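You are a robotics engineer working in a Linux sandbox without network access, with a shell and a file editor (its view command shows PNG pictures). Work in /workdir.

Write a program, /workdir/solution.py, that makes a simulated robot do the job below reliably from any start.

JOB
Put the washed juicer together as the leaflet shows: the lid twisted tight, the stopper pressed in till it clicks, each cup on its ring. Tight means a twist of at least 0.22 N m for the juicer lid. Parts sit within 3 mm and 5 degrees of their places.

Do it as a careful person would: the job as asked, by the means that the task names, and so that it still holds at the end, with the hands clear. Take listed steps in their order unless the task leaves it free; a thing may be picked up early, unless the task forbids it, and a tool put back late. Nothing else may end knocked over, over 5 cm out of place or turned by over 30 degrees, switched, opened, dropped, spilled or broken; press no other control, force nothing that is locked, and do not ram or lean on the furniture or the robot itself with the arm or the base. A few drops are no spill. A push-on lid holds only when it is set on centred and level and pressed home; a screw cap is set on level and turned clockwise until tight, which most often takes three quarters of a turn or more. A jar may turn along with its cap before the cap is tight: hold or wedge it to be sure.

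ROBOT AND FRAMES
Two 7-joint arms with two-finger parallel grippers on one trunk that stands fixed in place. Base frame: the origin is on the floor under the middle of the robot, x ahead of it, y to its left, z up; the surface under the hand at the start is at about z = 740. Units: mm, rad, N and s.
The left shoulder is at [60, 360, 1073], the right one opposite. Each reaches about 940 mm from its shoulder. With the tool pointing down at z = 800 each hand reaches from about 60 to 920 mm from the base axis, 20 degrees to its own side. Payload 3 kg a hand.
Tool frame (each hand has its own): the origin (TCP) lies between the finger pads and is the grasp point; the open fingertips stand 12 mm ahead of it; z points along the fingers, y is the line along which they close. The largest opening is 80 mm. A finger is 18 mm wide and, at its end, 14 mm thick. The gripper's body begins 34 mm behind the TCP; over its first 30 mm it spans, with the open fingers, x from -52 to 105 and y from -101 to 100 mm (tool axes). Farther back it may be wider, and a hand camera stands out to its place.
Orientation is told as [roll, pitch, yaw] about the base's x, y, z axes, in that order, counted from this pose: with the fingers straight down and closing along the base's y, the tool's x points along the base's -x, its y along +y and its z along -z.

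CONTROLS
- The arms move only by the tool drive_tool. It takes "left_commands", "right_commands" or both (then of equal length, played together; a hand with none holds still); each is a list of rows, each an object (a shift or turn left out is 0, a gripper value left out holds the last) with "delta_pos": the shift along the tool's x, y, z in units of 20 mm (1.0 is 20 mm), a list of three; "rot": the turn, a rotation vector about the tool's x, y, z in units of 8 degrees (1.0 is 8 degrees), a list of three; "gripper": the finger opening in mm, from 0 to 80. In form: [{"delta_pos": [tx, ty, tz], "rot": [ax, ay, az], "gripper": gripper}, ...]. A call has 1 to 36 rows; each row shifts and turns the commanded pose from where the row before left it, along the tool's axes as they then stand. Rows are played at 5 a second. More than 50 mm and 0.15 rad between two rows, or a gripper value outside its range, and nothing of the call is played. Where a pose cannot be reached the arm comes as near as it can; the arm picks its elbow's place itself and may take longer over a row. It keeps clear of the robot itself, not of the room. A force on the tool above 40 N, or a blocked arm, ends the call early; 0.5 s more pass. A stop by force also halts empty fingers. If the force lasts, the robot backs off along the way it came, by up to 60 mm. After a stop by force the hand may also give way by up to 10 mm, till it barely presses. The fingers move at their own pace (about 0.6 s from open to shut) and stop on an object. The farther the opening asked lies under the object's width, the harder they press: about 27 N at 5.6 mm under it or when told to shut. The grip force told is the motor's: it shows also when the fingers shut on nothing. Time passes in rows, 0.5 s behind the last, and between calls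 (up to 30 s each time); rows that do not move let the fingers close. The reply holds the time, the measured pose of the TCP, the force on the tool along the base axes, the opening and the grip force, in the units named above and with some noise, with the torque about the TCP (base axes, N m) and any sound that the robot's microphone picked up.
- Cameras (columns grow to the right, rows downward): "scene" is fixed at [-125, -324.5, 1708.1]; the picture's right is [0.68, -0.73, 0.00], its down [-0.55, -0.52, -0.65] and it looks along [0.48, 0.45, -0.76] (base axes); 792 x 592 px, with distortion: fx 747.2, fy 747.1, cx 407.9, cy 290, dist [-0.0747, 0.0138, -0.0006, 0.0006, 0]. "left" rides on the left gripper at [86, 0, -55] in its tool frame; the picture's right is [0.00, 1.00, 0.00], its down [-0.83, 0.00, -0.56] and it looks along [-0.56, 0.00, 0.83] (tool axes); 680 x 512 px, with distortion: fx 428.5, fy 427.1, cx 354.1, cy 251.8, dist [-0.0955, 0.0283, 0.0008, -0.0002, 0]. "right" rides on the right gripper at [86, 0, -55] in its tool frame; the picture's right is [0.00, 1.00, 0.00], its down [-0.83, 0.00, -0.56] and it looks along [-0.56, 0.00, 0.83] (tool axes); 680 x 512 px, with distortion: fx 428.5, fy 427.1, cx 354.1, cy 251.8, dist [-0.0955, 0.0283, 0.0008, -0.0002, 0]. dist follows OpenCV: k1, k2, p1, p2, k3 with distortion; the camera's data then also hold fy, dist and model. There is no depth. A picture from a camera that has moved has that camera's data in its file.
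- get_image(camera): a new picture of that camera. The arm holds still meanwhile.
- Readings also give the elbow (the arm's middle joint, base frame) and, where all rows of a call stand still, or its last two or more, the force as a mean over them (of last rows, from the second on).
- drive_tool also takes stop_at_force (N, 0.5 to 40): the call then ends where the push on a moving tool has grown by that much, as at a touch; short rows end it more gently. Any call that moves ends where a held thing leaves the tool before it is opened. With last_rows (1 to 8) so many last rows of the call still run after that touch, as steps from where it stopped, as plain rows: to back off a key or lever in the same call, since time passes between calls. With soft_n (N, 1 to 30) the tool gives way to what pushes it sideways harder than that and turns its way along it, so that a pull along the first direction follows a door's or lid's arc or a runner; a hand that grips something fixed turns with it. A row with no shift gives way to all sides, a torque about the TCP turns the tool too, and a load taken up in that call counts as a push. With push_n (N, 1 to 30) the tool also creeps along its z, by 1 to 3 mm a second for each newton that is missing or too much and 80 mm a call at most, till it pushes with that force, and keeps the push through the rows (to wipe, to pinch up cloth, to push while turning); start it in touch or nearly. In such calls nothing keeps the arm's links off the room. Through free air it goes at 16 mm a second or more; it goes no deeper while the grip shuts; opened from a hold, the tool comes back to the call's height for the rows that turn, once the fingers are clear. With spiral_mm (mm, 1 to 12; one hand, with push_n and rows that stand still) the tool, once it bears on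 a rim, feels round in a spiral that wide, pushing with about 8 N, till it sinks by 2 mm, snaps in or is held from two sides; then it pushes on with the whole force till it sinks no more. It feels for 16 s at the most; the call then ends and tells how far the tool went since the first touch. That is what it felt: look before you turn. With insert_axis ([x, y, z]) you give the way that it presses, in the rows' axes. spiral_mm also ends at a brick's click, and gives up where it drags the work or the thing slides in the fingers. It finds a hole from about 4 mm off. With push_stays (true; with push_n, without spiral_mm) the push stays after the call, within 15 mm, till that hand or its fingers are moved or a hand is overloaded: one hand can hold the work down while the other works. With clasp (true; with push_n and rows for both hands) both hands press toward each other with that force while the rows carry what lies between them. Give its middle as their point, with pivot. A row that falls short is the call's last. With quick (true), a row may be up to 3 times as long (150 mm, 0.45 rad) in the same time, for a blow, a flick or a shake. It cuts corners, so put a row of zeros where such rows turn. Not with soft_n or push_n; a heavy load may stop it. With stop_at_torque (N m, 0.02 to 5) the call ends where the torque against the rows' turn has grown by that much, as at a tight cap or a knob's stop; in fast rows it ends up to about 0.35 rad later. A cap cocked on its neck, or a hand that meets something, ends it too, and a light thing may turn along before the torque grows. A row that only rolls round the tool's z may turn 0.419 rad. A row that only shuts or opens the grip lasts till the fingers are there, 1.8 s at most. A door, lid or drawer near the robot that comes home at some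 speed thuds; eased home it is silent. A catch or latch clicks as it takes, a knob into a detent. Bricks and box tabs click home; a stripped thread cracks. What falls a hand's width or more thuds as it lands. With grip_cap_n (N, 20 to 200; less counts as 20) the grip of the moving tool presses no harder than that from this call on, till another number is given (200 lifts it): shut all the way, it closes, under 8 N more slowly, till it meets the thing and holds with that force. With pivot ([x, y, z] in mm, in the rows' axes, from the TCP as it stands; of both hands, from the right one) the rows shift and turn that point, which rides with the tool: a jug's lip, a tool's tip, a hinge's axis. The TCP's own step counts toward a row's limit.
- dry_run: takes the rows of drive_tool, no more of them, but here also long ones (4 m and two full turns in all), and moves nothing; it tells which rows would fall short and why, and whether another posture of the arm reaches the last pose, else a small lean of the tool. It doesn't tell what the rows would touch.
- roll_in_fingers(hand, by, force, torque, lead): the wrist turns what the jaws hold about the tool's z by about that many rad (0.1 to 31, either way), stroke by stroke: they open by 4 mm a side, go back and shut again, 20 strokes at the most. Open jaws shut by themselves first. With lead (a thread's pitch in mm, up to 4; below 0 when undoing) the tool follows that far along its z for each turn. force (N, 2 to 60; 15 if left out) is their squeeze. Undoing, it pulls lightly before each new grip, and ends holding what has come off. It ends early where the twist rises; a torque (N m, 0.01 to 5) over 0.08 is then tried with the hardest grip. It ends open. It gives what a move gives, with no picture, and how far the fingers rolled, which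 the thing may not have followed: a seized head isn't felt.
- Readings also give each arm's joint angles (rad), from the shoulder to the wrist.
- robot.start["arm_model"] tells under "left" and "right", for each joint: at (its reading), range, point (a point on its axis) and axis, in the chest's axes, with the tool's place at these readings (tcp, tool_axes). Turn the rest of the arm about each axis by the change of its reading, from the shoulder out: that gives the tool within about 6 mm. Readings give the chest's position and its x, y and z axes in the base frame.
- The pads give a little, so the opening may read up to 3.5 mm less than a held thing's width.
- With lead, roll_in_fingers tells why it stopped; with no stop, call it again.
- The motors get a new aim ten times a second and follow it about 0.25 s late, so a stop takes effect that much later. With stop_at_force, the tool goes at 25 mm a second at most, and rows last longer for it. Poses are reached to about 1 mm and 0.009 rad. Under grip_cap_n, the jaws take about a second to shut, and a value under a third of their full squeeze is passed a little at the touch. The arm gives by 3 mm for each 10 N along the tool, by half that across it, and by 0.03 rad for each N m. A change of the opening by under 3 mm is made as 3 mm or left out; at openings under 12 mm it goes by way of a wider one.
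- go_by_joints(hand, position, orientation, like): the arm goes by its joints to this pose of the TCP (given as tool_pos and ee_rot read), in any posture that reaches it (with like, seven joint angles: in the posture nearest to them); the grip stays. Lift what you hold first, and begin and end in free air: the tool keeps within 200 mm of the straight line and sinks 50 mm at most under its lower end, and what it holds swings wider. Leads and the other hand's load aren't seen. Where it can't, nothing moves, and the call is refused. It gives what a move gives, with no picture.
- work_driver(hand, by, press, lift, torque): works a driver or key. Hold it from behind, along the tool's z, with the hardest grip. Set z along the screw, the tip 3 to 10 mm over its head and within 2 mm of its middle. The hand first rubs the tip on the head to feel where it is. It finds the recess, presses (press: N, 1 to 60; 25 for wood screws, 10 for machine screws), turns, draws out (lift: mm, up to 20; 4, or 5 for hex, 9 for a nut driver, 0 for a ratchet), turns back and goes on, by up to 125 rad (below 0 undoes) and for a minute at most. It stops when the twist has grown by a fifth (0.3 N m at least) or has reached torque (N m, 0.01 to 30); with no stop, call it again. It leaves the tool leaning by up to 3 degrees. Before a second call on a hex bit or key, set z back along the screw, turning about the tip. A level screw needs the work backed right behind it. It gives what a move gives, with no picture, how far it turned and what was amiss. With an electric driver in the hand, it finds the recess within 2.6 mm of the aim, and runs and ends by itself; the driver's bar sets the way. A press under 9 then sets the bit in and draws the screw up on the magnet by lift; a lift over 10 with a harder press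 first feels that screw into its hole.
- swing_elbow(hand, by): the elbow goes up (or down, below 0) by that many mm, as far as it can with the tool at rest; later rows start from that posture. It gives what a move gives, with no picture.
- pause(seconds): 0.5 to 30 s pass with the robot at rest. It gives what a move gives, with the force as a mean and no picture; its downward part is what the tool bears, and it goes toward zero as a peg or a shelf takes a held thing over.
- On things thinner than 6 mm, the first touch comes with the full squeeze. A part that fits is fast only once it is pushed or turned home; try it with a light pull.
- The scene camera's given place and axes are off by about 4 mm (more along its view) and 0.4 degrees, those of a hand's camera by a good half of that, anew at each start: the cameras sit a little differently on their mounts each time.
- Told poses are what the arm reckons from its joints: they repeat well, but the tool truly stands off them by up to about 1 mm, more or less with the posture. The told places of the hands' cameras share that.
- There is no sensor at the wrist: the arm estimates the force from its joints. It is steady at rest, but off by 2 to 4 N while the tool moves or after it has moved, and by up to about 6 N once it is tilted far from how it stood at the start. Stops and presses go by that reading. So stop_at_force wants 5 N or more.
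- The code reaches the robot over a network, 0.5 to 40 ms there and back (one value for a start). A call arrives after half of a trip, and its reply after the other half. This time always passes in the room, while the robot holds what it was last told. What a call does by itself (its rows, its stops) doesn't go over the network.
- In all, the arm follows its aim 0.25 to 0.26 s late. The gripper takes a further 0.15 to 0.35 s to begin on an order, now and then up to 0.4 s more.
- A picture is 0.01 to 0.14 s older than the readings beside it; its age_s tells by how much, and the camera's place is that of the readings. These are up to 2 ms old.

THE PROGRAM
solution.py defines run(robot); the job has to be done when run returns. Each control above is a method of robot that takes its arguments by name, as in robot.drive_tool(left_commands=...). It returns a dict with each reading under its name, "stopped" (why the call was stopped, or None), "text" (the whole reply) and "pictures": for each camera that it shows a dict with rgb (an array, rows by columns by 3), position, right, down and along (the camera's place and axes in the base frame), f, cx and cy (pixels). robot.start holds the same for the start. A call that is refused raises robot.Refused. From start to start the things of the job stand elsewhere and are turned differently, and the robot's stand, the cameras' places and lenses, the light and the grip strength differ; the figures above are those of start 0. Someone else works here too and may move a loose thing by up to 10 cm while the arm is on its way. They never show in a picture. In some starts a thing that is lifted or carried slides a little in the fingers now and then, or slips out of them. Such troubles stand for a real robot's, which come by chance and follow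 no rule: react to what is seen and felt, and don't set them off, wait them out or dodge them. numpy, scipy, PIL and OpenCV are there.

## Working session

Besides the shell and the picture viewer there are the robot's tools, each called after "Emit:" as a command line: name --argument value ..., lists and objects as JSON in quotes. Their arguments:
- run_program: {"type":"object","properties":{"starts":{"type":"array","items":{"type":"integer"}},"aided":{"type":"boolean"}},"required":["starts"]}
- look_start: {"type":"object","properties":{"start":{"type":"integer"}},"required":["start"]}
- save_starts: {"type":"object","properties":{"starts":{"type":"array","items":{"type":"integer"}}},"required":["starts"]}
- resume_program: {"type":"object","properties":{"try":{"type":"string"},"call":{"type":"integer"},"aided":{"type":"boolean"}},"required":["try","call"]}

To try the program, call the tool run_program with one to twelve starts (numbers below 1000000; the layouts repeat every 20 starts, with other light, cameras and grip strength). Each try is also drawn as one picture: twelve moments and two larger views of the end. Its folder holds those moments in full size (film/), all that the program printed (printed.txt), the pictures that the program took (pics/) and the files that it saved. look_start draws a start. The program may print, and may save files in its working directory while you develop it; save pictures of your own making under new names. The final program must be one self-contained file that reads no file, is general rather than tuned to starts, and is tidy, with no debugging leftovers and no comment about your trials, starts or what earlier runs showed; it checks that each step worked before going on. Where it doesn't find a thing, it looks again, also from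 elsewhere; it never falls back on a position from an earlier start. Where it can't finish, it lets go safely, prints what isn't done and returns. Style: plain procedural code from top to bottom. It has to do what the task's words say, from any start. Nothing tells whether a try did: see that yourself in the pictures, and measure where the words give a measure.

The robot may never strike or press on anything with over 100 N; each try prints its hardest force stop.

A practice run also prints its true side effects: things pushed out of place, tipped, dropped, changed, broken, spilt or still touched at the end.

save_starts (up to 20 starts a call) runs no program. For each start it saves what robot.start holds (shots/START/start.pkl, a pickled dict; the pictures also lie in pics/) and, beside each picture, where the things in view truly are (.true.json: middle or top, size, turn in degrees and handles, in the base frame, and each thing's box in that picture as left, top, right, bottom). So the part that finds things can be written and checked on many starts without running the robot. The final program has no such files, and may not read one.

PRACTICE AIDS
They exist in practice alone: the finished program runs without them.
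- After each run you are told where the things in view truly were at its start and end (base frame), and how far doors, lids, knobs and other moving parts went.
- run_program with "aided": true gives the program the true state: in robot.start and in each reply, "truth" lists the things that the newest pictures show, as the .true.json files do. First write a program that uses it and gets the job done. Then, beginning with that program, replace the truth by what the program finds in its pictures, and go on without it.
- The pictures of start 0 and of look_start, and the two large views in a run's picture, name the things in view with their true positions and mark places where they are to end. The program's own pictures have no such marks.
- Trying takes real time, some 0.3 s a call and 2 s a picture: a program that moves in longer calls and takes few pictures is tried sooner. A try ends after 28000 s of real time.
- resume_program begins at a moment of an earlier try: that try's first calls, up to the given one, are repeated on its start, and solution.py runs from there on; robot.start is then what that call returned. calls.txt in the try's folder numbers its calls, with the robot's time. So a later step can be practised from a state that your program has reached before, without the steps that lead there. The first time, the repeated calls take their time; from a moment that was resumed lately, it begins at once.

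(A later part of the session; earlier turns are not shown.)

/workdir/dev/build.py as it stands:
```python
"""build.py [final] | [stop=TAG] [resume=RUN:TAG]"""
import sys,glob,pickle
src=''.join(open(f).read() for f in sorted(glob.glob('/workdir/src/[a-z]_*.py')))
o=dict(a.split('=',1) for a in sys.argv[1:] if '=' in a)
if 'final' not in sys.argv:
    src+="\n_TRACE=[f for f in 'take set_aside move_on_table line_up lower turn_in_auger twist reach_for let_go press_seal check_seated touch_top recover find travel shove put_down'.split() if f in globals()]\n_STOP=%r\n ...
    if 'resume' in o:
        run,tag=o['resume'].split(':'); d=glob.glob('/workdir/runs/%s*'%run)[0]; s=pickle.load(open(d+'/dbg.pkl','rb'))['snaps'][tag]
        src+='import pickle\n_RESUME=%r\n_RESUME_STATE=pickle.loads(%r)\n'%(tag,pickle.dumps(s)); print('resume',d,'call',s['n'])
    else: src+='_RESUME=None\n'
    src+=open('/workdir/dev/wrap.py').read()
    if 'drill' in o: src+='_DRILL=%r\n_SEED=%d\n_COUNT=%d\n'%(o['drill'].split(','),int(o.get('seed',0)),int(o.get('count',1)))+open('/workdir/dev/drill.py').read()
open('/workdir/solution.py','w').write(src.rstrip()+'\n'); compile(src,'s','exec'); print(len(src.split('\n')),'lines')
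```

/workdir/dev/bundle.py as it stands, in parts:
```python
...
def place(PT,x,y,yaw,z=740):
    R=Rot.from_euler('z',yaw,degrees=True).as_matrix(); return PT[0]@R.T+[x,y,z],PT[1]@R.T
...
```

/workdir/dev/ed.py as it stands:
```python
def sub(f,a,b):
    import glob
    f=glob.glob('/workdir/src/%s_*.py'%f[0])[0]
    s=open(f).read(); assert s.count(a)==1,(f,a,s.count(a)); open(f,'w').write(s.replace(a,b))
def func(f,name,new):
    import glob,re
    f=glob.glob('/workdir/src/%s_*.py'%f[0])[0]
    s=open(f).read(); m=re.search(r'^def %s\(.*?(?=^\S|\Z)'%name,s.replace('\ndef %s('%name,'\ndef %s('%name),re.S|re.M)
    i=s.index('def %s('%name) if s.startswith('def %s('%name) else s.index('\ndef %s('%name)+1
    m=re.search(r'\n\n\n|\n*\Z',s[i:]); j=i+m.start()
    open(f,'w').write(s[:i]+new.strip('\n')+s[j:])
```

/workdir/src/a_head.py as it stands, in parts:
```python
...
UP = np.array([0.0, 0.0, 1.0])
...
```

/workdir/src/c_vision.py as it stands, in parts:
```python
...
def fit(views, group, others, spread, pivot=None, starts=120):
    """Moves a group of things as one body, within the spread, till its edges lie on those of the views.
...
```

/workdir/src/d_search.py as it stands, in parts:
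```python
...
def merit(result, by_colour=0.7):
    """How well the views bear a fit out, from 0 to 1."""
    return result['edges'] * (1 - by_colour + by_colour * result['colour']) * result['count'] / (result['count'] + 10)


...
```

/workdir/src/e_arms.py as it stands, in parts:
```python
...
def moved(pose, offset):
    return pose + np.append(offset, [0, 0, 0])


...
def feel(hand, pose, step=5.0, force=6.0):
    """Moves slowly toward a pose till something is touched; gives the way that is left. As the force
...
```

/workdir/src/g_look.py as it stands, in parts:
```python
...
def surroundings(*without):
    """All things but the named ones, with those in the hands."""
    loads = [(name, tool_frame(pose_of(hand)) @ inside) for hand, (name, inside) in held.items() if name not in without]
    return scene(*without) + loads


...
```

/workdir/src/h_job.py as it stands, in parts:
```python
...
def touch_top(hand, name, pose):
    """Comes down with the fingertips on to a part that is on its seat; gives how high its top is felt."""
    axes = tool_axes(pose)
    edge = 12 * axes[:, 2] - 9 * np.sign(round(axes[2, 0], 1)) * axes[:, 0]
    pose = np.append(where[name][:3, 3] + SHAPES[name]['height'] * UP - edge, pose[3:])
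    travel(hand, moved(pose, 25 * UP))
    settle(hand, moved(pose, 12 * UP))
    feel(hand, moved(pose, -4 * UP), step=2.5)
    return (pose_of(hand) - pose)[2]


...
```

```bash
cd /workdir/dev && export OMP_NUM_THREADS=1 OPENBLAS_NUM_THREADS=1 && cat t50.py && cat ed.py && (time python t50.py) 2>&1 | tail -40
```

```text
"""see_load on logged views, with made-up slides"""
from rv import *
import re,copy,collections
R=np.random.default_rng(1); out=collections.defaultdict(list)
for f in sorted(glob.glob('/workdir/runs/03[45]*/log.txt')):
    r=f.split('/')[-2]; t=open(f).read(); seen=set()
    for m in re.finditer(r'line_up \w+ ([a-z ]+)\n *(\d+)',t):
        name=m[1]
        if name in seen or (len(sys.argv)>1 and name not in sys.argv[1:]): continue
        seen.add(name); v=lv(r,int(m[2])); h=v['hand']; base=held[h][1].copy()
        if FULL[name] not in v['raw']: continue
        def err():
            P=v['tool']@held[h][1]; t=v['raw'][FULL[name]]
            return np.append(carry(P,np.array([-2.7,-3.3,0] if name=='bowl' else [0,0,0.])+(74 if name=='auger' else SHAPES[name]['height'])/2*UP)-t['centre'],tilt_of(P)/DEG-t['tilt'])
        for kind in ('none','none','slide','slide+tilt'):
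            tw=np.zeros(6)
            if kind!='none': tw[2]=R.uniform(3,9)
            if kind=='slide+tilt': tw[3:]=R.uniform(-5,5)*DEG*v['tool'][:3,1]
            held[h]=(name,np.linalg.inv(v['tool'])@shifted(tw,v['tool'][:3,3])@v['tool']@base); see_load(h,v); e=err()
            out[name,kind].append((np.linalg.norm(e[:3]),abs(e[3]),v['name']))
for k in sorted(out):
    print('%-10s %-10s'%k,len(out[k]),'med %.1f'%np.median([o[0] for o in out[k]]),'bad',[(round(float(a),1),round(float(b)),n[9:]) for a,b,n in out[k] if a>2.6 or b>3])
def sub(f,a,b):
    import glob
    f=glob.glob('/workdir/src/%s_*.py'%f[0])[0]
    s=open(f).read(); assert s.count(a)==1,(f,a,s.count(a)); open(f,'w').write(s.replace(a,b))
def func(f,name,new):
    import glob,re
    f=glob.glob('/workdir/src/%s_*.py'%f[0])[0]
    s=open(f).read(); m=re.search(r'^def %s\(.*?(?=^\S|\Z)'%name,s.replace('\ndef %s('%name,'\ndef %s('%name),re.S|re.M)
    i=s.index('def %s('%name) if s.startswith('def %s('%name) else s.index('\ndef %s('%name)+1
    m=re.search(r'\n\n\n|\n*\Z',s[i:]); j=i+m.start()
    open(f,'w').write(s[:i]+new.strip('\n')+s[j:])
auger      none       30 med 0.7 bad []
auger      slide      15 med 0.9 bad []
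auger      slide+tilt 15 med 0.9 bad []
bowl       none       32 med 0.9 bad []
bowl       slide      16 med 0.9 bad []
bowl       slide+tilt 16 med 0.9 bad [(3.9, 3, '134:79')]
cage       none       30 med 0.7 bad []
cage       slide      15 med 0.8 bad []
cage       slide+tilt 15 med 0.8 bad []
gate       none       28 med 0.9 bad []
gate       slide      14 med 0.9 bad [(2.7, 0, '123:336'), (2.8, 0, '142:361')]
gate       slide+tilt 14 med 1.3 bad [(2.7, 1, '123:336'), (3.1, 2, '137:391')]
hopper     none       28 med 0.6 bad []
hopper     slide      14 med 0.6 bad []
hopper     slide+tilt 14 med 0.6 bad []
juice cup  none       28 med 1.0 bad []
juice cup  slide      14 med 1.0 bad []
juice cup  slide+tilt 14 med 1.0 bad []
lid        none       28 med 0.5 bad []
lid        slide      14 med 0.5 bad []
lid        slide+tilt 14 med 0.5 bad []
pulp cup   none       28 med 0.8 bad []
pulp cup   slide      14 med 1.0 bad [(4.8, 8, '137:662')]
pulp cup   slide+tilt 14 med 1.6 bad [(2.0, 3, '124:724'), (2.4, 3, '128:540'), (3.2, 4, '133:575'), (4.7, 8, '137:662'), (2.3, 4, '138:516')]
pusher     none       28 med 1.0 bad []
pusher     slide      14 med 0.9 bad [(2.7, 0, '123:492'), (6.2, 0, '137:627')]
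pusher     slide+tilt 14 med 1.1 bad [(5.2, 0, '140:531')]
seal       none       30 med 1.7 bad []
seal       slide      15 med 2.0 bad [(3.6, 1, '137:110')]
seal       slide+tilt 15 med 2.3 bad [(2.8, 1, '131:115'), (3.0, 0, '133:146'), (3.0, 1, '135:125'), (3.9, 1, '137:110'), (3.1, 1, '138:117'), (3.6, 0, '139:131'), (2.8, 1, '140:133')]
stopper    none       28 med 1.4 bad []
stopper    slide      14 med 1.1 bad []
stopper    slide+tilt 14 med 1.2 bad []
strainer   none       30 med 0.9 bad []
strainer   slide      15 med 1.1 bad []
strainer   slide+tilt 15 med 1.1 bad [(4.1, 2, '124:174'), (4.8, 1, '136:195'), (5.2, 0, '139:198')]

real	2m24.176s
user	2m24.475s
sys	0m0.815s
```

```bash
cd /workdir/dev && export OMP_NUM_THREADS=1 OPENBLAS_NUM_THREADS=1 && cat > _e.py <<'E'
from ed import *
func('g','best_fit','''
def best_fit(views, name, place, spreads, pivot=None):
    """Fits a thing within each spread in turn; a later, wider one has to fit clearly better, the more so
    the fewer edges there are to tell by. Gives how well the views bear the thing out, and its place.
    Colour counts less than in a search, as it fades in shadow."""
    results = [fit(views, [(name, place)], surroundings(name), spread, pivot) for spread in spreads]
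    qualities = np.array([merit(result, 0.45) for result in results])
    k = np.argmax(qualities - np.linspace(0, 1.3 / (results[0]['count'] + 15) ** 0.5, len(spreads)))
    return qualities[k], results[k]['motion'] @ place
''')
E
python _e.py && python t50.py 2>&1 | tail -40
```

```text
auger      none       30 med 0.7 bad []
auger      slide      15 med 0.9 bad []
auger      slide+tilt 15 med 1.1 bad [(4.2, 4, '135:237')]
bowl       none       32 med 0.9 bad []
bowl       slide      16 med 0.9 bad [(2.6, 0, '135:81')]
bowl       slide+tilt 16 med 1.0 bad []
cage       none       30 med 0.7 bad []
cage       slide      15 med 0.8 bad []
cage       slide+tilt 15 med 0.8 bad []
gate       none       28 med 0.9 bad []
gate       slide      14 med 1.1 bad [(2.7, 0, '123:336'), (2.9, 0, '142:361')]
gate       slide+tilt 14 med 1.3 bad [(2.7, 1, '123:336'), (3.1, 2, '137:391')]
hopper     none       28 med 0.6 bad []
hopper     slide      14 med 0.6 bad []
hopper     slide+tilt 14 med 0.6 bad []
juice cup  none       28 med 1.0 bad []
juice cup  slide      14 med 1.0 bad []
juice cup  slide+tilt 14 med 1.0 bad []
lid        none       28 med 0.5 bad []
lid        slide      14 med 0.5 bad []
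lid        slide+tilt 14 med 0.5 bad []
pulp cup   none       28 med 0.8 bad []
pulp cup   slide      14 med 1.0 bad []
pulp cup   slide+tilt 14 med 1.6 bad [(2.0, 3, '124:724'), (2.4, 3, '128:540'), (3.2, 4, '133:575'), (2.3, 4, '138:516')]
pusher     none       28 med 1.0 bad []
pusher     slide      14 med 1.0 bad [(2.7, 0, '123:492'), (6.2, 0, '137:627'), (4.2, 0, '140:531')]
pusher     slide+tilt 14 med 1.2 bad [(5.2, 0, '137:627'), (5.2, 0, '140:531')]
seal       none       30 med 1.7 bad [(1.8, 3, '137:110')]
seal       slide      15 med 2.0 bad [(2.5, 3, '137:110')]
seal       slide+tilt 15 med 2.5 bad [(3.3, 3, '123:130'), (2.9, 3, '131:115'), (3.0, 0, '133:146'), (3.0, 1, '135:125'), (2.5, 3, '137:110'), (3.1, 1, '138:117'), (3.4, 0, '139:131'), (2.8, 1, '140:133')]
stopper    none       28 med 1.4 bad []
stopper    slide      14 med 1.1 bad []
stopper    slide+tilt 14 med 1.2 bad []
strainer   none       30 med 0.9 bad []
strainer   slide      15 med 1.3 bad []
strainer   slide+tilt 15 med 0.9 bad [(3.9, 2, '124:174'), (4.8, 1, '136:195'), (5.2, 0, '139:198')]
```

```bash
cd /workdir/dev && cat > _e.py <<'E'
from ed import *
sub('h','feel(hand, moved(pose, -4 * UP), step=2.5)','feel(hand, moved(pose, -4 * UP), step=1.5)')
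E
python _e.py; cat drill.py; cd ..; grep -h '!!!' runs/03[3-5]*/log.txt runs/038*/log.txt | cut -c13- | sed 's/left\|right/X/' | sort | uniq -c | sort -rn; ls runs | cut -c1-3 | uniq -c | tail -14
```

```text
# ================= practice: let parts drop on purpose in the course of the job
_take1=take
def take(name,key,pose):
    _take1(name,key,pose); hand=key[0]
    if 'todo' not in _D:
        x=int(abs(state['robot'].start['right_tool_pos'][0])*10); _D['R']=np.random.default_rng(x+_SEED)
        _D['todo']=[str(n) for n in _D['R'].choice(_DRILL,_COUNT,replace=False)]; print('drops',_D['todo'])
    if name in _D['todo']:
        _D['todo'].remove(name); R=_D['R']; p=pose_of(hand); goal=moved(p,[0,0,R.uniform(50,130)])
        goal[4]+=R.uniform(15,35)*DEG*(-1 if p[4]>0.3 else 1); goal[:2]+=unit(where['motor'][:2,3]-p[:2])*R.uniform(0,30)
        if _SEED>=100:
            for k in range(300):
                g=carry(where['motor'],np.array([R.uniform(-110,110),R.choice([-1,1])*R.uniform(85,130),0])); g[2]=TABLE+5
                if g[0]<where['motor'][0,3] or min(gap(o,local(q,g)) for o,q in scene())<20: continue
                P=unwound(hand,[[g[0],g[1],z,0,pt*DEG,y*DEG] for z in range(770,1000,15) for y in (0,180,90,-90) for pt in (0,20)])
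                ok=(clearance(hand,P,reading(hand,'grip_width')+25,scene(),pose_of(OTHER[hand]),held[hand])[0].min(1)>8)&(strain(hand,P)<200)
                if ok.any(): goal=P[ok.argmax()]; break
        try: travel(hand,goal)
        except Trouble:
            if hand not in held: raise
        act('drive_tool',**{hand+'_commands':[{'gripper':min(reading(hand,'grip_width')+25,80)},{},{},{}]})
        _L('!!! DROPPED',name); check_hold(hand)
     23 !!! travel no clear way for the X hand
     14 !!! move_on_table no hand can get at the seal
      5 !!! reach_for the seal is not where it was
      4 !!! travel the seal is not in the X hand
      4 !!! take the seal is not in the X hand
      4 !!! reach_for the strainer is not where it was
      3 !!! reach_for the bowl is not where it was
      3 !!! check_seated the lid does not sit X
      2 !!! travel the pusher is not in the X hand
      2 !!! reach_for the lid is not where it was
      2 !!! reach_for the auger is not where it was
      1 !!! travel the stopper is not in the X hand
      1 !!! travel the juice cup is not in the X hand
      1 !!! travel the hopper is not in the X hand
      1 !!! take the strainer is not in the X hand
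      1 !!! reach_for the pusher is not where it was
      1 !!! reach_for the hopper is not where it was
      1 !!! reach_for something is in the way to the bowl
      1 !!! lower the gate does not go on to its seat
      1 !!! lower the auger does not go on to its seat
      1 !!! lower something is in the way of the juice cup
      1 !!! find the pusher is not to be seen
      1 !!! check_seated the seal does not sit X
      1 !!! check_seated the auger does not sit X
      1 024
      1 025
      1 026
      8 028
      1 029
      1 030
      6 031
      1 032
      6 033
      8 034
      8 035
      6 036
      6 037
      8 038
```

```bash
cd /workdir && python dev/build.py "drill=bowl,cage,strainer,auger,lid,gate,stopper,hopper,pusher,pulp cup,juice cup" seed=7 count=3
```

```text
1931 lines
```

Emit:
run_program --starts '[212,213,215,217,218,219]' --aided true

```text
start 212: the program ran to its end; ended at 1347 s after 1077 calls; force stops 0; side effects: none; picture: runs/039_start212/film.png
truly, at the start (base frame, mm): juicer motor middle [741.0, 107.0, 803.0], turned -90.0 degrees; juicer bowl middle [936.0, 384.0, 765.0], turned -88.0 degrees; shaft seal middle [492.0, -86.0, 746.0], turned -62.0 degrees; sweeper cage middle [547.0, 223.0, 767.0], turned -130.0 degrees; juice strainer middle [575.0, 469.0, 772.0], turned 89.0 degrees; juicer auger middle [650.0, -150.0, 777.0], turned 88.0 degrees; feed hopper middle [661.0, -401.0, 762.0], turned 139.0 degrees; food pusher middle [545.0, -157.0, 784.0], turned -3.0 degrees; pulp gate middle [569.0, -80.0, 756.0], turned -158.0 degrees; juice cup middle [613.0, 364.0, 778.0], turned -129.0 degrees; pulp cup middle [760.0, -289.0, 778.0], turned -100.0 degrees; juicer lid middle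 [780.0, -169.0, 787.0], turned 79.0 degrees; spout stopper middle [595.0, -261.0, 752.0], turned 78.0 degrees; stopper block middle [585.0, 50.0, 749.0], turned -90.0 degrees
truly, at the end (base frame, mm): juicer motor middle [741.0, 107.0, 803.0], turned -90.0 degrees; juicer bowl middle [737.0, 110.0, 860.0], turned -91.0 degrees; sweeper cage middle [741.0, 107.0, 866.0], turned -101.0 degrees; juice strainer middle [741.0, 107.0, 871.0], turned 14.0 degrees; juicer auger middle [741.0, 106.0, 885.0], turned 89.0 degrees; feed hopper middle [741.0, 108.0, 980.0], turned 152.0 degrees; food pusher middle [740.0, 107.0, 972.0], turned -3.0 degrees; pulp gate middle [739.0, 26.0, 864.0], turned 89.0 degrees; juice cup middle [741.0, 206.0, 785.0], turned 14.0 degrees; pulp cup middle [740.0, 6.0, 785.0], turned -11.0 degrees; juicer lid middle [741.0, 107.0, 922.0], turned -102.0 degrees; spout stopper middle [742.0, 196.0, 865.0], turned -12.0 degrees
drops ['pusher', 'juice cup', 'pulp cup']
Trouble: the stopper does not go on to its seat
Trouble: the pusher is not in the left hand
Trouble: the pulp cup is not in the right hand
Trouble: the juice cup is not in the left hand
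The juicer is put together.
calls 1077 looks 153 cpu 204

start 213: the program ran to its end; ended at 1076 s after 872 calls; force stops 0; side effects: none; picture: runs/039_start213/film.png
truly, at the start (base frame, mm): juicer motor middle [520.0, 0.0, 803.0], turned -90.0 degrees; juicer bowl middle [691.0, 329.0, 765.0], turned -174.0 degrees; shaft seal middle [323.0, 257.0, 746.0], turned -173.0 degrees; sweeper cage middle [483.0, 238.0, 767.0], turned -130.0 degrees; juice strainer middle [372.0, 415.0, 772.0], turned 128.0 degrees; juicer auger middle [339.0, 78.0, 777.0], turned 115.0 degrees; feed hopper middle [500.0, -383.0, 762.0], turned 110.0 degrees; food pusher middle [648.0, -377.0, 784.0], turned -26.0 degrees; pulp gate middle [304.0, 153.0, 756.0], turned -103.0 degrees; juice cup middle [504.0, 364.0, 778.0], turned -119.0 degrees; pulp cup middle [368.0, -144.0, 778.0], turned 175.0 degrees; juicer lid middle [526.0, -244.0, 787.0], turned -167.0 degrees; spout stopper middle [617.0, -74.0, 752.0], turned 102.0 degrees; juicer leaflet middle [773.0, 33.0, 873.0], turned -92.0 degrees; stopper block middle [385.0, 0.0, 749.0], turned -90.0 degrees
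truly, at the end (base frame, mm): juicer motor middle [520.0, 0.0, 803.0], turned -90.0 degrees; juicer bowl middle [517.0, 3.0, 860.0], turned -92.0 degrees; shaft seal middle [520.0, 0.0, 842.0], turned -178.0 degrees; sweeper cage middle [520.0, -5.0, 904.0], turned 54.0 degrees; juice strainer middle [372.0, 415.0, 772.0], turned 128.0 degrees; juicer auger middle [337.0, 75.0, 777.0], turned 113.0 degrees; feed hopper middle [500.0, -383.0, 762.0], turned 110.0 degrees; food pusher middle [648.0, -377.0, 784.0], turned -26.0 degrees; pulp gate middle [304.0, 153.0, 756.0], turned -103.0 degrees; juice cup middle [504.0, 364.0, 778.0], turned -119.0 degrees; pulp cup middle [368.0, -144.0, 778.0], turned 175.0 degrees; juicer lid middle [526.0, -244.0, 787.0], turned -167.0 degrees; spout stopper middle [617.0, -74.0, 752.0], turned 102.0 degrees; stopper block middle [385.0, 0.0, 749.0], turned -90.0 degrees; juicer leaflet middle [773.0, 33.0, 873.0], turned -92.0 degrees
Trouble: the bowl is not in the left hand
drops ['cage', 'gate', 'strainer']
Trouble: the cage is not in the left hand
Trouble: the cage does not go on to its seat
Trouble: the cage does not go on to its seat
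Trouble: the cage does not go on to its seat
Trouble: the cage is not in the right hand
Trouble: the cage is not to be seen
Trouble twice: the cage is not to be seen
stopped at None
calls 872 looks 145 cpu 265

start 215: the program ran to its end; ended at 1200 s after 873 calls; force stops 0; side effects: none; picture: runs/039_start215/film.png
truly, at the start (base frame, mm): juicer motor middle [512.0, 59.0, 803.0], turned -90.0 degrees; juicer bowl middle [568.0, 322.0, 765.0], turned -2.0 degrees; shaft seal middle [603.0, -125.0, 746.0], turned 74.0 degrees; sweeper cage middle [351.0, 298.0, 767.0], turned -47.0 degrees; juice strainer middle [446.0, 450.0, 772.0], turned 127.0 degrees; juicer auger middle [354.0, -188.0, 777.0], turned -178.0 degrees; feed hopper middle [577.0, -359.0, 762.0], turned -142.0 degrees; food pusher middle [386.0, -60.0, 784.0], turned 165.0 degrees; pulp gate middle [408.0, -154.0, 756.0], turned 0.0 degrees; juice cup middle [662.0, 505.0, 778.0], turned 25.0 degrees; pulp cup middle [424.0, -333.0, 778.0], turned 97.0 degrees; juicer lid middle [489.0, -179.0, 787.0], turned 86.0 degrees; spout stopper middle [341.0, 132.0, 752.0], turned -141.0 degrees; stopper block middle [385.0, 50.0, 749.0], turned -90.0 degrees; juicer leaflet middle [792.0, 100.0, 873.0], turned -90.0 degrees
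truly, at the end (base frame, mm): juicer motor middle [512.0, 59.0, 803.0], turned -90.0 degrees; juicer bowl middle [508.0, 62.0, 860.0], turned -87.0 degrees; sweeper cage middle [512.0, 60.0, 866.0], turned -106.0 degrees; juice strainer middle [512.0, 60.0, 871.0], turned 69.0 degrees; juicer auger middle [512.0, 59.0, 885.0], turned 158.0 degrees; feed hopper middle [512.0, 60.0, 980.0], turned 132.0 degrees; food pusher middle [512.0, 59.0, 971.0], turned -124.0 degrees; pulp gate middle [516.0, -23.0, 864.0], turned -88.0 degrees; juice cup middle [511.0, 159.0, 785.0], turned -169.0 degrees; pulp cup middle [512.0, -41.0, 785.0], turned 22.0 degrees; juicer lid middle [512.0, 60.0, 922.0], turned -91.0 degrees; spout stopper middle [508.0, 148.0, 865.0], turned -77.0 degrees
drops ['pusher', 'bowl', 'juice cup']
Trouble: the bowl is not in the left hand
Trouble: the pusher is not in the left hand
Trouble: no clear way for the left hand
Trouble: the juice cup is not in the left hand
The juicer is put together.
calls 873 looks 137 cpu 301

start 217: the program ran to its end; ended at 1173 s after 898 calls; force stops 0; side effects: none; picture: runs/039_start217/film.png
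truly, at the start (base frame, mm): juicer motor middle [626.0, -43.0, 803.0], turned 100.0 degrees; juicer bowl middle [691.0, 247.0, 765.0], turned -84.0 degrees; shaft seal middle [508.0, 333.0, 746.0], turned -140.0 degrees; sweeper cage middle [559.0, 217.0, 767.0], turned 86.0 degrees; juice strainer middle [450.0, 119.0, 772.0], turned -86.0 degrees; juicer auger middle [437.0, -207.0, 777.0], turned 110.0 degrees; feed hopper middle [861.0, -362.0, 762.0], turned 70.0 degrees; food pusher middle [412.0, -5.0, 784.0], turned -86.0 degrees; pulp gate middle [418.0, -103.0, 756.0], turned -102.0 degrees; juice cup middle [573.0, 447.0, 778.0], turned -120.0 degrees; pulp cup middle [454.0, -382.0, 778.0], turned 178.0 degrees; juicer lid middle [591.0, -349.0, 787.0], turned -6.0 degrees; spout stopper middle [437.0, 218.0, 752.0], turned -64.0 degrees; stopper block middle [485.0, 0.0, 749.0], turned -90.0 degrees; juicer leaflet middle [907.0, -4.0, 873.0], turned -83.0 degrees
truly, at the end (base frame, mm): juicer motor middle [626.0, -43.0, 803.0], turned 100.0 degrees; juicer bowl middle [630.0, -45.0, 860.0], turned 101.0 degrees; sweeper cage middle [626.0, -44.0, 866.0], turned 127.0 degrees; juice strainer middle [626.0, -42.0, 871.0], turned -15.0 degrees; juicer auger middle [626.0, -43.0, 885.0], turned 106.0 degrees; feed hopper middle [626.0, -43.0, 980.0], turned 170.0 degrees; food pusher middle [627.0, -43.0, 972.0], turned -143.0 degrees; pulp gate middle [611.0, 37.0, 864.0], turned 101.0 degrees; juice cup middle [644.0, -141.0, 785.0], turned 145.0 degrees; pulp cup middle [609.0, 55.0, 785.0], turned -53.0 degrees; juicer lid middle [626.0, -43.0, 922.0], turned -175.0 degrees; spout stopper middle [643.0, -130.0, 865.0], turned 6.0 degrees
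drops ['pulp cup', 'pusher', 'strainer']
Trouble: the strainer is not in the left hand
Trouble: the pusher is not in the right hand
Trouble: the pulp cup is not in the right hand
The juicer is put together.
calls 898 looks 134 cpu 244

start 218: the program ran to its end; ended at 1069 s after 829 calls; force stops 0; side effects: none; picture: runs/039_start218/film.png
truly, at the start (base frame, mm): juicer motor middle [568.0, 31.0, 803.0], turned -80.0 degrees; juicer bowl middle [610.0, 300.0, 765.0], turned 180.0 degrees; shaft seal middle [440.0, -34.0, 746.0], turned -92.0 degrees; sweeper cage middle [434.0, 300.0, 767.0], turned -58.0 degrees; juice strainer middle [381.0, 147.0, 772.0], turned -89.0 degrees; juicer auger middle [546.0, -320.0, 777.0], turned -113.0 degrees; feed hopper middle [713.0, -341.0, 762.0], turned -87.0 degrees; food pusher middle [434.0, -350.0, 784.0], turned -51.0 degrees; pulp gate middle [489.0, -226.0, 756.0], turned -31.0 degrees; juice cup middle [674.0, 487.0, 778.0], turned 34.0 degrees; pulp cup middle [380.0, -198.0, 778.0], turned 164.0 degrees; juicer lid middle [607.0, -194.0, 787.0], turned 178.0 degrees; spout stopper middle [416.0, -86.0, 752.0], turned -18.0 degrees; juicer leaflet middle [858.0, 23.0, 873.0], turned -95.0 degrees; stopper block middle [435.0, 50.0, 749.0], turned -90.0 degrees
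truly, at the end (base frame, mm): juicer motor middle [568.0, 31.0, 803.0], turned -80.0 degrees; juicer bowl middle [563.0, 34.0, 860.0], turned -81.0 degrees; sweeper cage middle [567.0, 31.0, 866.0], turned -102.0 degrees; juice strainer middle [567.0, 32.0, 871.0], turned -111.0 degrees; juicer auger middle [568.0, 31.0, 885.0], turned -140.0 degrees; feed hopper middle [567.0, 31.0, 980.0], turned -32.0 degrees; food pusher middle [567.0, 31.0, 971.0], turned -41.0 degrees; pulp gate middle [580.0, -49.0, 864.0], turned -81.0 degrees; juice cup middle [550.0, 129.0, 785.0], turned -165.0 degrees; pulp cup middle [586.0, -67.0, 785.0], turned 86.0 degrees; juicer lid middle [567.0, 31.0, 922.0], turned 7.0 degrees; spout stopper middle [553.0, 119.0, 865.0], turned -53.0 degrees
drops ['gate', 'cage', 'stopper']
Trouble: the cage is not in the left hand
Trouble: the gate is not in the right hand
Trouble: the stopper is not in the left hand
The juicer is put together.
calls 829 looks 126 cpu 196

start 219: the program ran to its end; ended at 628 s after 471 calls; force stops 0; side effects: none; picture: runs/039_start219/film.png
truly, at the start (base frame, mm): juicer motor middle [560.0, 56.0, 803.0], turned -81.0 degrees; juicer bowl middle [681.0, 389.0, 765.0], turned -8.0 degrees; shaft seal middle [309.0, 1.0, 746.0], turned -100.0 degrees; sweeper cage middle [462.0, 287.0, 767.0], turned -7.0 degrees; juice strainer middle [331.0, 274.0, 772.0], turned -83.0 degrees; juicer auger middle [393.0, -256.0, 777.0], turned 169.0 degrees; feed hopper middle [657.0, -364.0, 762.0], turned 133.0 degrees; food pusher middle [397.0, -46.0, 784.0], turned -91.0 degrees; pulp gate middle [293.0, -326.0, 756.0], turned 136.0 degrees; juice cup middle [493.0, 429.0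, 778.0], turned -28.0 degrees; pulp cup middle [419.0, -409.0, 778.0], turned -98.0 degrees; juicer lid middle [540.0, -192.0, 787.0], turned 23.0 degrees; spout stopper middle [662.0, 277.0, 752.0], turned 50.0 degrees; stopper block middle [385.0, 50.0, 749.0], turned -90.0 degrees; juicer leaflet middle [788.0, 12.0, 873.0], turned -95.0 degrees
truly, at the end (base frame, mm): juicer motor middle [560.0, 56.0, 803.0], turned -81.0 degrees; juicer bowl middle [556.0, 58.0, 860.0], turned -81.0 degrees; sweeper cage middle [560.0, 55.0, 866.0], turned -42.0 degrees; juice strainer middle [559.0, 55.0, 871.0], turned 1.0 degrees; juicer auger middle [560.0, 56.0, 885.0], turned 162.0 degrees; feed hopper middle [657.0, -364.0, 762.0], turned 133.0 degrees; food pusher middle [397.0, -46.0, 784.0], turned -91.0 degrees; pulp gate middle [292.0, -326.0, 756.0], turned 136.0 degrees; juice cup middle [493.0, 429.0, 778.0], turned -28.0 degrees; pulp cup middle [419.0, -409.0, 778.0], turned -98.0 degrees; juicer lid middle [560.0, 55.0, 922.0], turned -147.0 degrees; spout stopper middle [662.0, 277.0, 752.0], turned 50.0 degrees
drops ['pusher', 'gate', 'hopper']
Trouble: the seal is not in the left hand
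Trouble: the seal is not where it was
Trouble: the gate is not in the right hand
Trouble: no clear way for the right hand
Trouble: no clear way for the right hand
Trouble: no clear way for the right hand
Trouble: no clear way for the right hand
Trouble: no clear way for the right hand
Trouble: no clear way for the right hand
Trouble: no clear way for the right hand
Not done: put the gate on, put the stopper on, press the stopper in, put the hopper on, put the pusher on, put the pulp cup on, put the juice cup on
calls 471 looks 82 cpu 172
```

```bash
cd /workdir; grep -v '      \. ' runs/039_start213/log.txt | sed -n '/put_on bowl/,$p' | grep -v 'travel' | cut -c1-200 | head -150
```

```text
  56   46.0 ===== put_on bowl cpu 90
  56   46.0 take bowl ('left', (40, 3, 0, 48.25), 0, 1, 0, 120)
  56   46.0 reach_for bowl left
  67   88.9    fit bowl q 0.50 moved [0.3, -0.5, 1.1] yaw -0.1 tilt 0.0 ERR [0.2, 0.1, 1.1] yaw 0.1 truetilt 0 age 0
  70   93.1    fit bowl q 0.57 moved [-1.2, 0.7, 0.5] yaw -1.8 tilt 0.0 ERR [-0.9, 0.7, 0.5] yaw -1.7 truetilt 0 age 0
  75   99.4 !!! take the bowl is not in the left hand
  75   99.4 recover
  76   99.9 find bowl
  87  108.2    search bowl q 0.64 [689.8, 326.4] ERR [-0.7, -0.1, -0.6] yaw 0.1 truetilt 0 age 0
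  87  108.2    fallen bowl q 0.30 tilt 179 ERR [-4.7, 0.3, 2.5] yaw 174.2 truetilt 0 age 0 spots [[688.0, 327.0], [854.0, 361.0], [790.0, 333.0], [838.0, 429.0], [854.0, 289.0]] cpu 23
  87  108.2 take bowl ('left', (40, 3, 0, 48.25), 0, 1, 0, 120)
  87  108.2 reach_for bowl left
  92  139.1    fit bowl q 0.49 moved [0.4, -0.3, 1.7] yaw -0.1 tilt 0.0 ERR [-0.2, -0.4, 1.1] yaw -0.0 truetilt 0 age 0
  95  143.4    fit bowl q 0.51 moved [-1.0, 1.1, 1.3] yaw 0.5 tilt 0.0 ERR [-1.3, 0.8, 0.7] yaw 0.5 truetilt 0 age 0
 103  152.6 line_up left bowl
 104  152.6    fit bowl q 0.69 moved [-0.7, 0.5, 0.4] yaw -2.3 tilt 0.2 ERR [-0.4, -0.3, -0.3] yaw -0.3 truetilt 1 age 0
 104  152.6    fit motor q 0.62 moved [0.6, 0.6, -0.1] yaw 0.3 tilt 0.0 ERR [1.1, 1.4, -0.1] yaw 0.3 truetilt 0 age 0
 104  152.6 lower left bowl
 106  156.3 line_up left bowl
 107  156.3    fit bowl q 0.73 moved [-0.3, 0.1, 0.3] yaw -0.2 tilt 0.4 ERR [-1.2, 0.2, -0.1] yaw -0.7 truetilt 1 age 0
 107  156.3    fit motor q 0.53 moved [-1.5, -1.2, 1.0] yaw -0.2 tilt 0.0 ERR [-0.4, 0.2, 1.0] yaw 0.0 truetilt 0 age 0
 111  161.1 let_go left
 113  165.1 check_seated left bowl
 114  165.1    fit motor q 0.62 moved [0.5, 0.1, 0.5] yaw 0.0 tilt 0.0 ERR [0.1, 0.3, 0.5] yaw 0.1 truetilt 0 age 0
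 114  165.1    fit bowl q 0.69 moved [-0.1, -0.2, -0.3] yaw -0.0 tilt 0.0 ERR [-0.3, -0.2, -0.4] yaw 0.1 truetilt 0 age 0
 114  165.1 ===== put_on seal cpu 118
 114  165.1 take seal ('right', (8, 33.5, 10, 0), 0, 0, 0, 0)
 114  165.1 reach_for seal right
 128  183.2    fit seal q 0.80 moved [1.3, -0.5, 0.5] yaw 0.0 tilt 0.0 ERR [1.8, 0.5, 0.5] yaw 0.0 truetilt 0 age 0
 131  187.4    fit seal q 0.78 moved [-0.6, -0.4, 0.7] yaw 0.0 tilt 0.0 ERR [1.1, 0.1, 0.7] yaw 0.0 truetilt 0 age 0
 140  196.8 line_up right seal
 141  196.8    fit seal q 0.50 moved [1.2, -0.5, 0.5] yaw 0.0 tilt 0.7 ERR [1.5, -0.2, 0.2] yaw 0.0 truetilt 1 age 0
 141  196.8    fit motor q 0.60 moved [0.7, 0.1, 1.4] yaw -0.0 tilt 0.0 ERR [0.8, 0.4, 1.4] yaw 0.1 truetilt 0 age 0
 141  196.8 lower right seal
 143  199.7 line_up right seal
 144  199.7    fit seal q 0.49 moved [0.3, -0.1, -0.2] yaw 0.0 tilt 0.3 ERR [2.7, -0.4, -0.3] yaw 0.0 truetilt 0 age 0
 144  199.7    fit motor q 0.58 moved [0.4, -0.4, 1.9] yaw -0.0 tilt 0.0 ERR [1.2, 0.0, 1.9] yaw 0.1 truetilt 0 age 0
 149  206.8 let_go right
 151  211.4 check_seated right seal
 152  211.4    fit motor q 0.60 moved [-0.1, -0.3, 1.1] yaw -0.0 tilt 0.0 ERR [1.1, -0.2, 1.1] yaw 0.0 truetilt 0 age 0
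 152  211.4    fit seal q 0.74 moved [-0.9, -0.5, 0.4] yaw 0.0 tilt 0.2 ERR [1.2, -0.8, -0.3] yaw 0.0 truetilt 0 age 0
 152  211.4 ===== press_seal cpu 120
 152  211.4 press_seal
 153  213.0 touch_top right seal
 162  222.3 ===== put_on cage cpu 120
 162  222.3 take cage ('left', (51.5, 4, 9, 43.4), 0, -1, 0, 0)
 162  222.3 reach_for cage left
 175  235.7    fit cage q 0.63 moved [-1.1, -0.5, 0.9] yaw 0.0 tilt 0.0 ERR [-0.4, -0.0, 1.4] yaw 0.0 truetilt 0 age 0
 178  239.9    fit cage q 0.53 moved [-0.2, -0.2, 0.7] yaw 0.0 tilt 0.0 ERR [-0.6, -0.2, 1.2] yaw 0.0 truetilt 0 age 0
 186  248.4 !!! DROPPED cage
 187  250.4 recover
 188  253.3 find cage
 199  263.2    search cage q 0.46 [399.8, 138.6] ERR [-0.2, 0.6, -0.5] yaw 0.0 truetilt 180 age 0
 199  263.2    fallen cage q 0.42 tilt 180 ERR [-0.2, 0.9, -0.7] yaw 0.0 truetilt 180 age 0 spots [[464.0, 198.0], [402.0, 164.0], [422.0, 132.0], [370.0, 184.0], [442.0, 164.0]] cpu 13
 199  263.2 take cage ('right', (51.5, 4, 9, 43.4), 0, -1, 0, 0)
 199  263.2 reach_for cage right
 213  292.3    fit cage q 0.46 moved [1.1, -0.2, 0.1] yaw 0.0 tilt 0.0 ERR [0.9, 0.4, -0.4] yaw 0.0 truetilt 180 age 0
 216  296.8    fit cage q 0.31 moved [2.6, 0.5, 0.2] yaw 0.0 tilt 0.0 ERR [3.5, 0.9, -0.3] yaw 0.0 truetilt 180 age 0
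 223  304.1 line_up right cage
 224  304.1    fit cage q 0.47 moved [1.2, 0.2, 6.2] yaw -0.0 tilt 0.2 ERR [1.2, 0.1, 4.7] yaw 0.0 truetilt 180 age 0
 224  304.1    fit cage q 0.47 moved [-0.0, 0.0, 0.0] yaw -0.0 tilt 0.2 ERR [1.1, 0.1, 4.7] yaw 0.0 truetilt 180 age 0
 224  304.1    fit bowl q 0.64 moved [-2.0, 0.1, 0.9] yaw 0.2 tilt 0.0 ERR [-0.2, 0.5, 0.9] yaw 0.3 truetilt 0 age 0
 224  304.1 lower right cage
 227  307.7 line_up right cage
 228  307.7    fit cage q 0.43 moved [-0.1, -0.0, -0.0] yaw -0.0 tilt 0.2 ERR [1.0, -0.3, 4.8] yaw 0.0 truetilt 180 age 0
 228  307.7    fit bowl q 0.63 moved [-1.1, -1.5, 0.7] yaw 0.1 tilt 0.0 ERR [0.7, -1.1, 0.7] yaw 0.4 truetilt 0 age 0
 236  318.7 line_up right cage
 237  318.7    fit cage q 0.44 moved [0.1, 0.1, 0.0] yaw 0.0 tilt 0.5 ERR [1.3, 0.3, 5.2] yaw 0.0 truetilt 180 age 0
 237  318.7    fit bowl q 0.54 moved [-1.5, -0.8, 1.0] yaw 0.2 tilt 0.0 ERR [0.2, -0.3, 1.0] yaw 0.6 truetilt 0 age 0
 245  329.9 line_up right cage
 246  329.9    fit cage q 0.44 moved [0.1, 0.4, 0.4] yaw -0.0 tilt 0.2 ERR [1.2, -0.2, 5.2] yaw 0.0 truetilt 180 age 0
 246  329.9    fit bowl q 0.58 moved [-1.7, -0.9, 0.6] yaw -0.0 tilt 0.0 ERR [0.0, -0.5, 0.6] yaw 0.5 truetilt 0 age 0
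 250  333.8 line_up right cage
 251  333.8    fit cage q 0.43 moved [-1.9, 1.6, 1.4] yaw 0.0 tilt 3.3 ERR [1.5, -0.1, 4.4] yaw 0.0 truetilt 176 age 0
 251  333.8    fit bowl q 0.59 moved [-1.9, -0.8, 0.8] yaw 0.1 tilt 0.0 ERR [-0.1, -0.4, 0.8] yaw 0.7 truetilt 0 age 0
 259  344.9 line_up right cage
 260  344.9    fit cage q 0.43 moved [-0.0, -0.2, 0.1] yaw -0.0 tilt 0.1 ERR [0.9, -0.5, 4.6] yaw 0.0 truetilt 180 age 0
 260  344.9    fit bowl q 0.57 moved [-1.6, -1.1, 0.8] yaw -0.1 tilt 0.0 ERR [0.2, -0.7, 0.8] yaw 0.6 truetilt 0 age 0
 265  350.0 line_up right cage
 266  350.0    fit cage q 0.48 moved [-1.2, 0.1, -0.1] yaw -0.0 tilt 1.7 ERR [1.5, 0.2, 4.9] yaw 0.0 truetilt 178 age 0
 266  350.0    fit bowl q 0.58 moved [-1.9, -0.9, 0.7] yaw 0.1 tilt 0.0 ERR [-0.2, -0.5, 0.7] yaw 0.7 truetilt 0 age 0
 273  360.5 line_up right cage
 274  360.5    fit cage q 0.49 moved [0.1, -0.0, 0.0] yaw 0.0 tilt 0.4 ERR [0.7, -0.3, 5.1] yaw 0.0 truetilt 179 age 0
 274  360.5    fit bowl q 0.54 moved [-1.4, -0.8, 0.4] yaw -0.3 tilt 0.0 ERR [0.4, -0.4, 0.4] yaw 0.4 truetilt 0 age 0
 282  371.9 line_up right cage
 283  371.9    fit cage q 0.47 moved [0.4, -0.1, -0.2] yaw -0.0 tilt 0.4 ERR [1.6, 0.7, 4.4] yaw 0.0 truetilt 179 age 0
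 283  371.9    fit bowl q 0.55 moved [-2.0, -0.3, 0.8] yaw 0.3 tilt 0.0 ERR [0.8, -0.9, 0.8] yaw 0.7 truetilt 0 age 0
 291  383.2 line_up right cage
 292  383.2    fit cage q 0.46 moved [0.1, -0.1, 0.4] yaw -0.0 tilt 0.3 ERR [1.3, 0.2, 4.9] yaw 0.0 truetilt 180 age 0
 292  383.2    fit bowl q 0.58 moved [-1.7, -0.7, 0.6] yaw -0.1 tilt 0.0 ERR [1.1, -1.3, 0.6] yaw 0.6 truetilt 0 age 0
 296  387.5 line_up right cage
 297  387.5    fit cage q 0.46 moved [-0.9, 0.2, -0.1] yaw 0.0 tilt 1.5 ERR [0.8, 0.4, 4.3] yaw 0.0 truetilt 178 age 0
 297  387.5    fit bowl q 0.57 moved [-2.4, -0.3, 0.7] yaw 0.3 tilt 0.0 ERR [0.4, -0.9, 0.7] yaw 0.9 truetilt 0 age 0
 302  392.4 line_up right cage
 303  392.4    fit cage q 0.46 moved [1.4, -0.1, 0.6] yaw -0.0 tilt 2.1 ERR [0.3, 0.1, 4.9] yaw 0.0 truetilt 178 age 0
 303  392.4    fit bowl q 0.61 moved [-1.4, -0.7, 0.5] yaw 0.8 tilt 0.0 ERR [0.4, -0.4, 0.5] yaw 0.7 truetilt 0 age 0
 311  403.7 line_up right cage
 312  403.7    fit cage q 0.45 moved [0.3, 0.2, -0.1] yaw -0.0 tilt 0.4 ERR [0.8, -0.2, 5.2] yaw 0.0 truetilt 179 age 0
 312  403.7    fit bowl q 0.56 moved [-1.7, 0.5, 0.7] yaw 0.1 tilt 0.0 ERR [0.1, -0.2, 0.7] yaw 0.8 truetilt 0 age 0
 317  408.6 !!! lower the cage does not go on to its seat
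 318  410.0 recover
 319  412.9 set_aside right
 324  418.2    fit cage q 0.38 moved [-0.1, -1.1, -0.4] yaw -0.0 tilt 1.0 ERR [0.5, -0.3, 4.9] yaw 0.0 truetilt 179 age 0
 329  424.5 let_go right
 332  427.7    fit cage q 0.47 moved [0.1, 0.2, -0.2] yaw 0.0 tilt 0.0 ERR [0.5, -0.1, 0.3] yaw 0.0 truetilt 180 age 0
 332  427.7 take cage ('right', (51.5, 4, 9, 43.4), 0, -1, 0, 0)
 332  427.7 reach_for cage right
 337  431.0    fit cage q 0.35 moved [-0.1, 0.2, -0.4] yaw 0.0 tilt 0.0 ERR [0.4, 0.1, 0.1] yaw 0.0 truetilt 180 age 0
 340  435.4    fit cage q 0.37 moved [2.4, 1.8, -0.3] yaw 0.0 tilt 0.0 ERR [2.9, 1.9, 0.2] yaw 0.0 truetilt 180 age 0
 348  443.9 line_up right cage
 349  443.9    fit cage q 0.46 moved [0.9, 0.2, 4.7] yaw -0.0 tilt 1.2 ERR [1.3, -0.3, 4.7] yaw 0.0 truetilt 179 age 0
 349  443.9    fit cage q 0.46 moved [-0.2, -0.1, 0.3] yaw 0.0 tilt 0.9 ERR [1.1, -0.3, 5.0] yaw 0.0 truetilt 179 age 0
 349  443.9    fit bowl q 0.62 moved [-2.3, 0.8, 1.0] yaw -0.4 tilt 0.0 ERR [0.4, 0.1, 1.0] yaw 0.3 truetilt 0 age 0
 349  443.9 lower right cage
 352  447.2 line_up right cage
 353  447.2    fit cage q 0.42 moved [0.0, -0.0, -0.1] yaw 0.0 tilt 0.2 ERR [0.8, 0.6, 4.5] yaw 0.0 truetilt 180 age 0
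 353  447.2    fit bowl q 0.55 moved [-2.1, -0.0, 1.1] yaw 0.3 tilt 0.0 ERR [0.6, -0.7, 1.1] yaw 0.7 truetilt 0 age 0
 361  458.7 line_up right cage
 362  458.7    fit cage q 0.43 moved [0.0, 0.1, 0.4] yaw 0.0 tilt 0.3 ERR [0.3, -0.6, 4.9] yaw 0.0 truetilt 180 age 0
 362  458.7    fit bowl q 0.55 moved [-2.1, -0.5, 0.6] yaw -0.4 tilt 0.0 ERR [0.6, -1.2, 0.6] yaw 0.3 truetilt 0 age 0
 370  469.9 line_up right cage
 371  469.9    fit cage q 0.42 moved [0.4, 0.3, 0.3] yaw 0.0 tilt 0.5 ERR [0.8, 0.5, 4.5] yaw 0.0 truetilt 180 age 0
 371  469.9    fit bowl q 0.54 moved [-1.7, -0.3, 0.7] yaw -0.8 tilt 0.0 ERR [1.1, -0.9, 0.7] yaw 0.5 truetilt 0 age 0
 379  481.1 line_up right cage
 380  481.1    fit cage q 0.42 moved [0.4, 0.2, 0.1] yaw 0.0 tilt 0.1 ERR [1.2, 0.1, 4.3] yaw 0.0 truetilt 180 age 0
 380  481.1    fit bowl q 0.59 moved [-1.8, -0.5, 0.4] yaw 0.0 tilt 0.0 ERR [1.0, -0.1, 0.4] yaw 0.5 truetilt 0 age 0
 388  492.3 line_up right cage
 389  492.3    fit cage q 0.40 moved [0.1, 0.1, 0.1] yaw 0.0 tilt 0.2 ERR [0.3, 0.4, 5.2] yaw 0.0 truetilt 180 age 0
 389  492.3    fit bowl q 0.51 moved [-2.1, -0.7, 0.4] yaw -0.1 tilt 0.0 ERR [0.7, -0.2, 0.4] yaw 0.4 truetilt 0 age 0
 394  497.1 line_up right cage
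 395  497.1    fit cage q 0.41 moved [-1.7, 0.0, -0.1] yaw 0.0 tilt 2.2 ERR [1.0, 0.2, 4.7] yaw 0.0 truetilt 177 age 0
 395  497.1    fit bowl q 0.57 moved [-2.2, -0.3, 1.1] yaw 0.4 tilt 0.0 ERR [0.6, -0.9, 1.1] yaw 0.8 truetilt 0 age 0
 402  507.5 line_up right cage
 403  507.5    fit cage q 0.45 moved [0.2, 0.1, 0.3] yaw 0.0 tilt 0.2 ERR [0.7, -0.3, 4.6] yaw 0.0 truetilt 180 age 0
 403  507.5    fit bowl q 0.51 moved [-1.2, -0.8, 0.5] yaw 0.1 tilt 0.0 ERR [0.6, -0.4, 0.5] yaw -0.0 truetilt 0 age 0
 411  518.9 line_up right cage
 412  518.9    fit cage q 0.41 moved [0.3, 0.1, 0.0] yaw -0.0 tilt 0.3 ERR [1.0, 0.2, 4.6] yaw 0.0 truetilt 180 age 0
 412  518.9    fit bowl q 0.54 moved [-1.6, 0.1, 1.0] yaw 0.2 tilt 0.0 ERR [1.1, -0.6, 1.0] yaw 0.2 truetilt 0 age 0
 420  530.2 line_up right cage
 421  530.2    fit cage q 0.44 moved [0.3, 0.2, 0.5] yaw 0.0 tilt 0.5 ERR [1.2, 0.2, 5.5] yaw 0.0 truetilt 180 age 0
 421  530.2    fit bowl q 0.48 moved [-0.8, -0.5, -0.4] yaw -0.7 tilt 0.0 ERR [0.9, -0.0, -0.4] yaw 0.5 truetilt 0 age 0
 426  534.9 line_up right cage
 427  534.9    fit cage q 0.43 moved [-1.6, -0.3, -0.6] yaw 0.0 tilt 1.9 ERR [1.4, 0.0, 5.3] yaw 0.0 truetilt 178 age 0
 427  534.9    fit bowl q 0.55 moved [-2.3, -0.4, 0.7] yaw 0.1 tilt 0.0 ERR [0.5, -1.0, 0.7] yaw 0.6 truetilt 0 age 0
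 435  546.3 line_up right cage
 436  546.3    fit cage q 0.47 moved [0.3, 0.2, 0.1] yaw 0.0 tilt 0.3 ERR [0.7, 0.4, 4.8] yaw 0.0 truetilt 180 age 0
 436  546.3    fit bowl q 0.49 moved [-0.3, -0.5, 0.7] yaw -0.5 tilt 0.0 ERR [0.5, -1.0, 0.7] yaw 0.1 truetilt 0 age 0
 444  557.3 line_up right cage
 445  557.3    fit cage q 0.47 moved [0.2, 0.0, 0.1] yaw -0.0 tilt 0.2 ERR [1.3, 0.1, 4.9] yaw 0.0 truetilt 180 age 0
 445  557.3    fit bowl q 0.53 moved [-1.0, 0.5, 1.0] yaw -0.1 tilt 0.0 ERR [-0.2, -1.0, 1.0] yaw 0.0 truetilt 0 age 0
```

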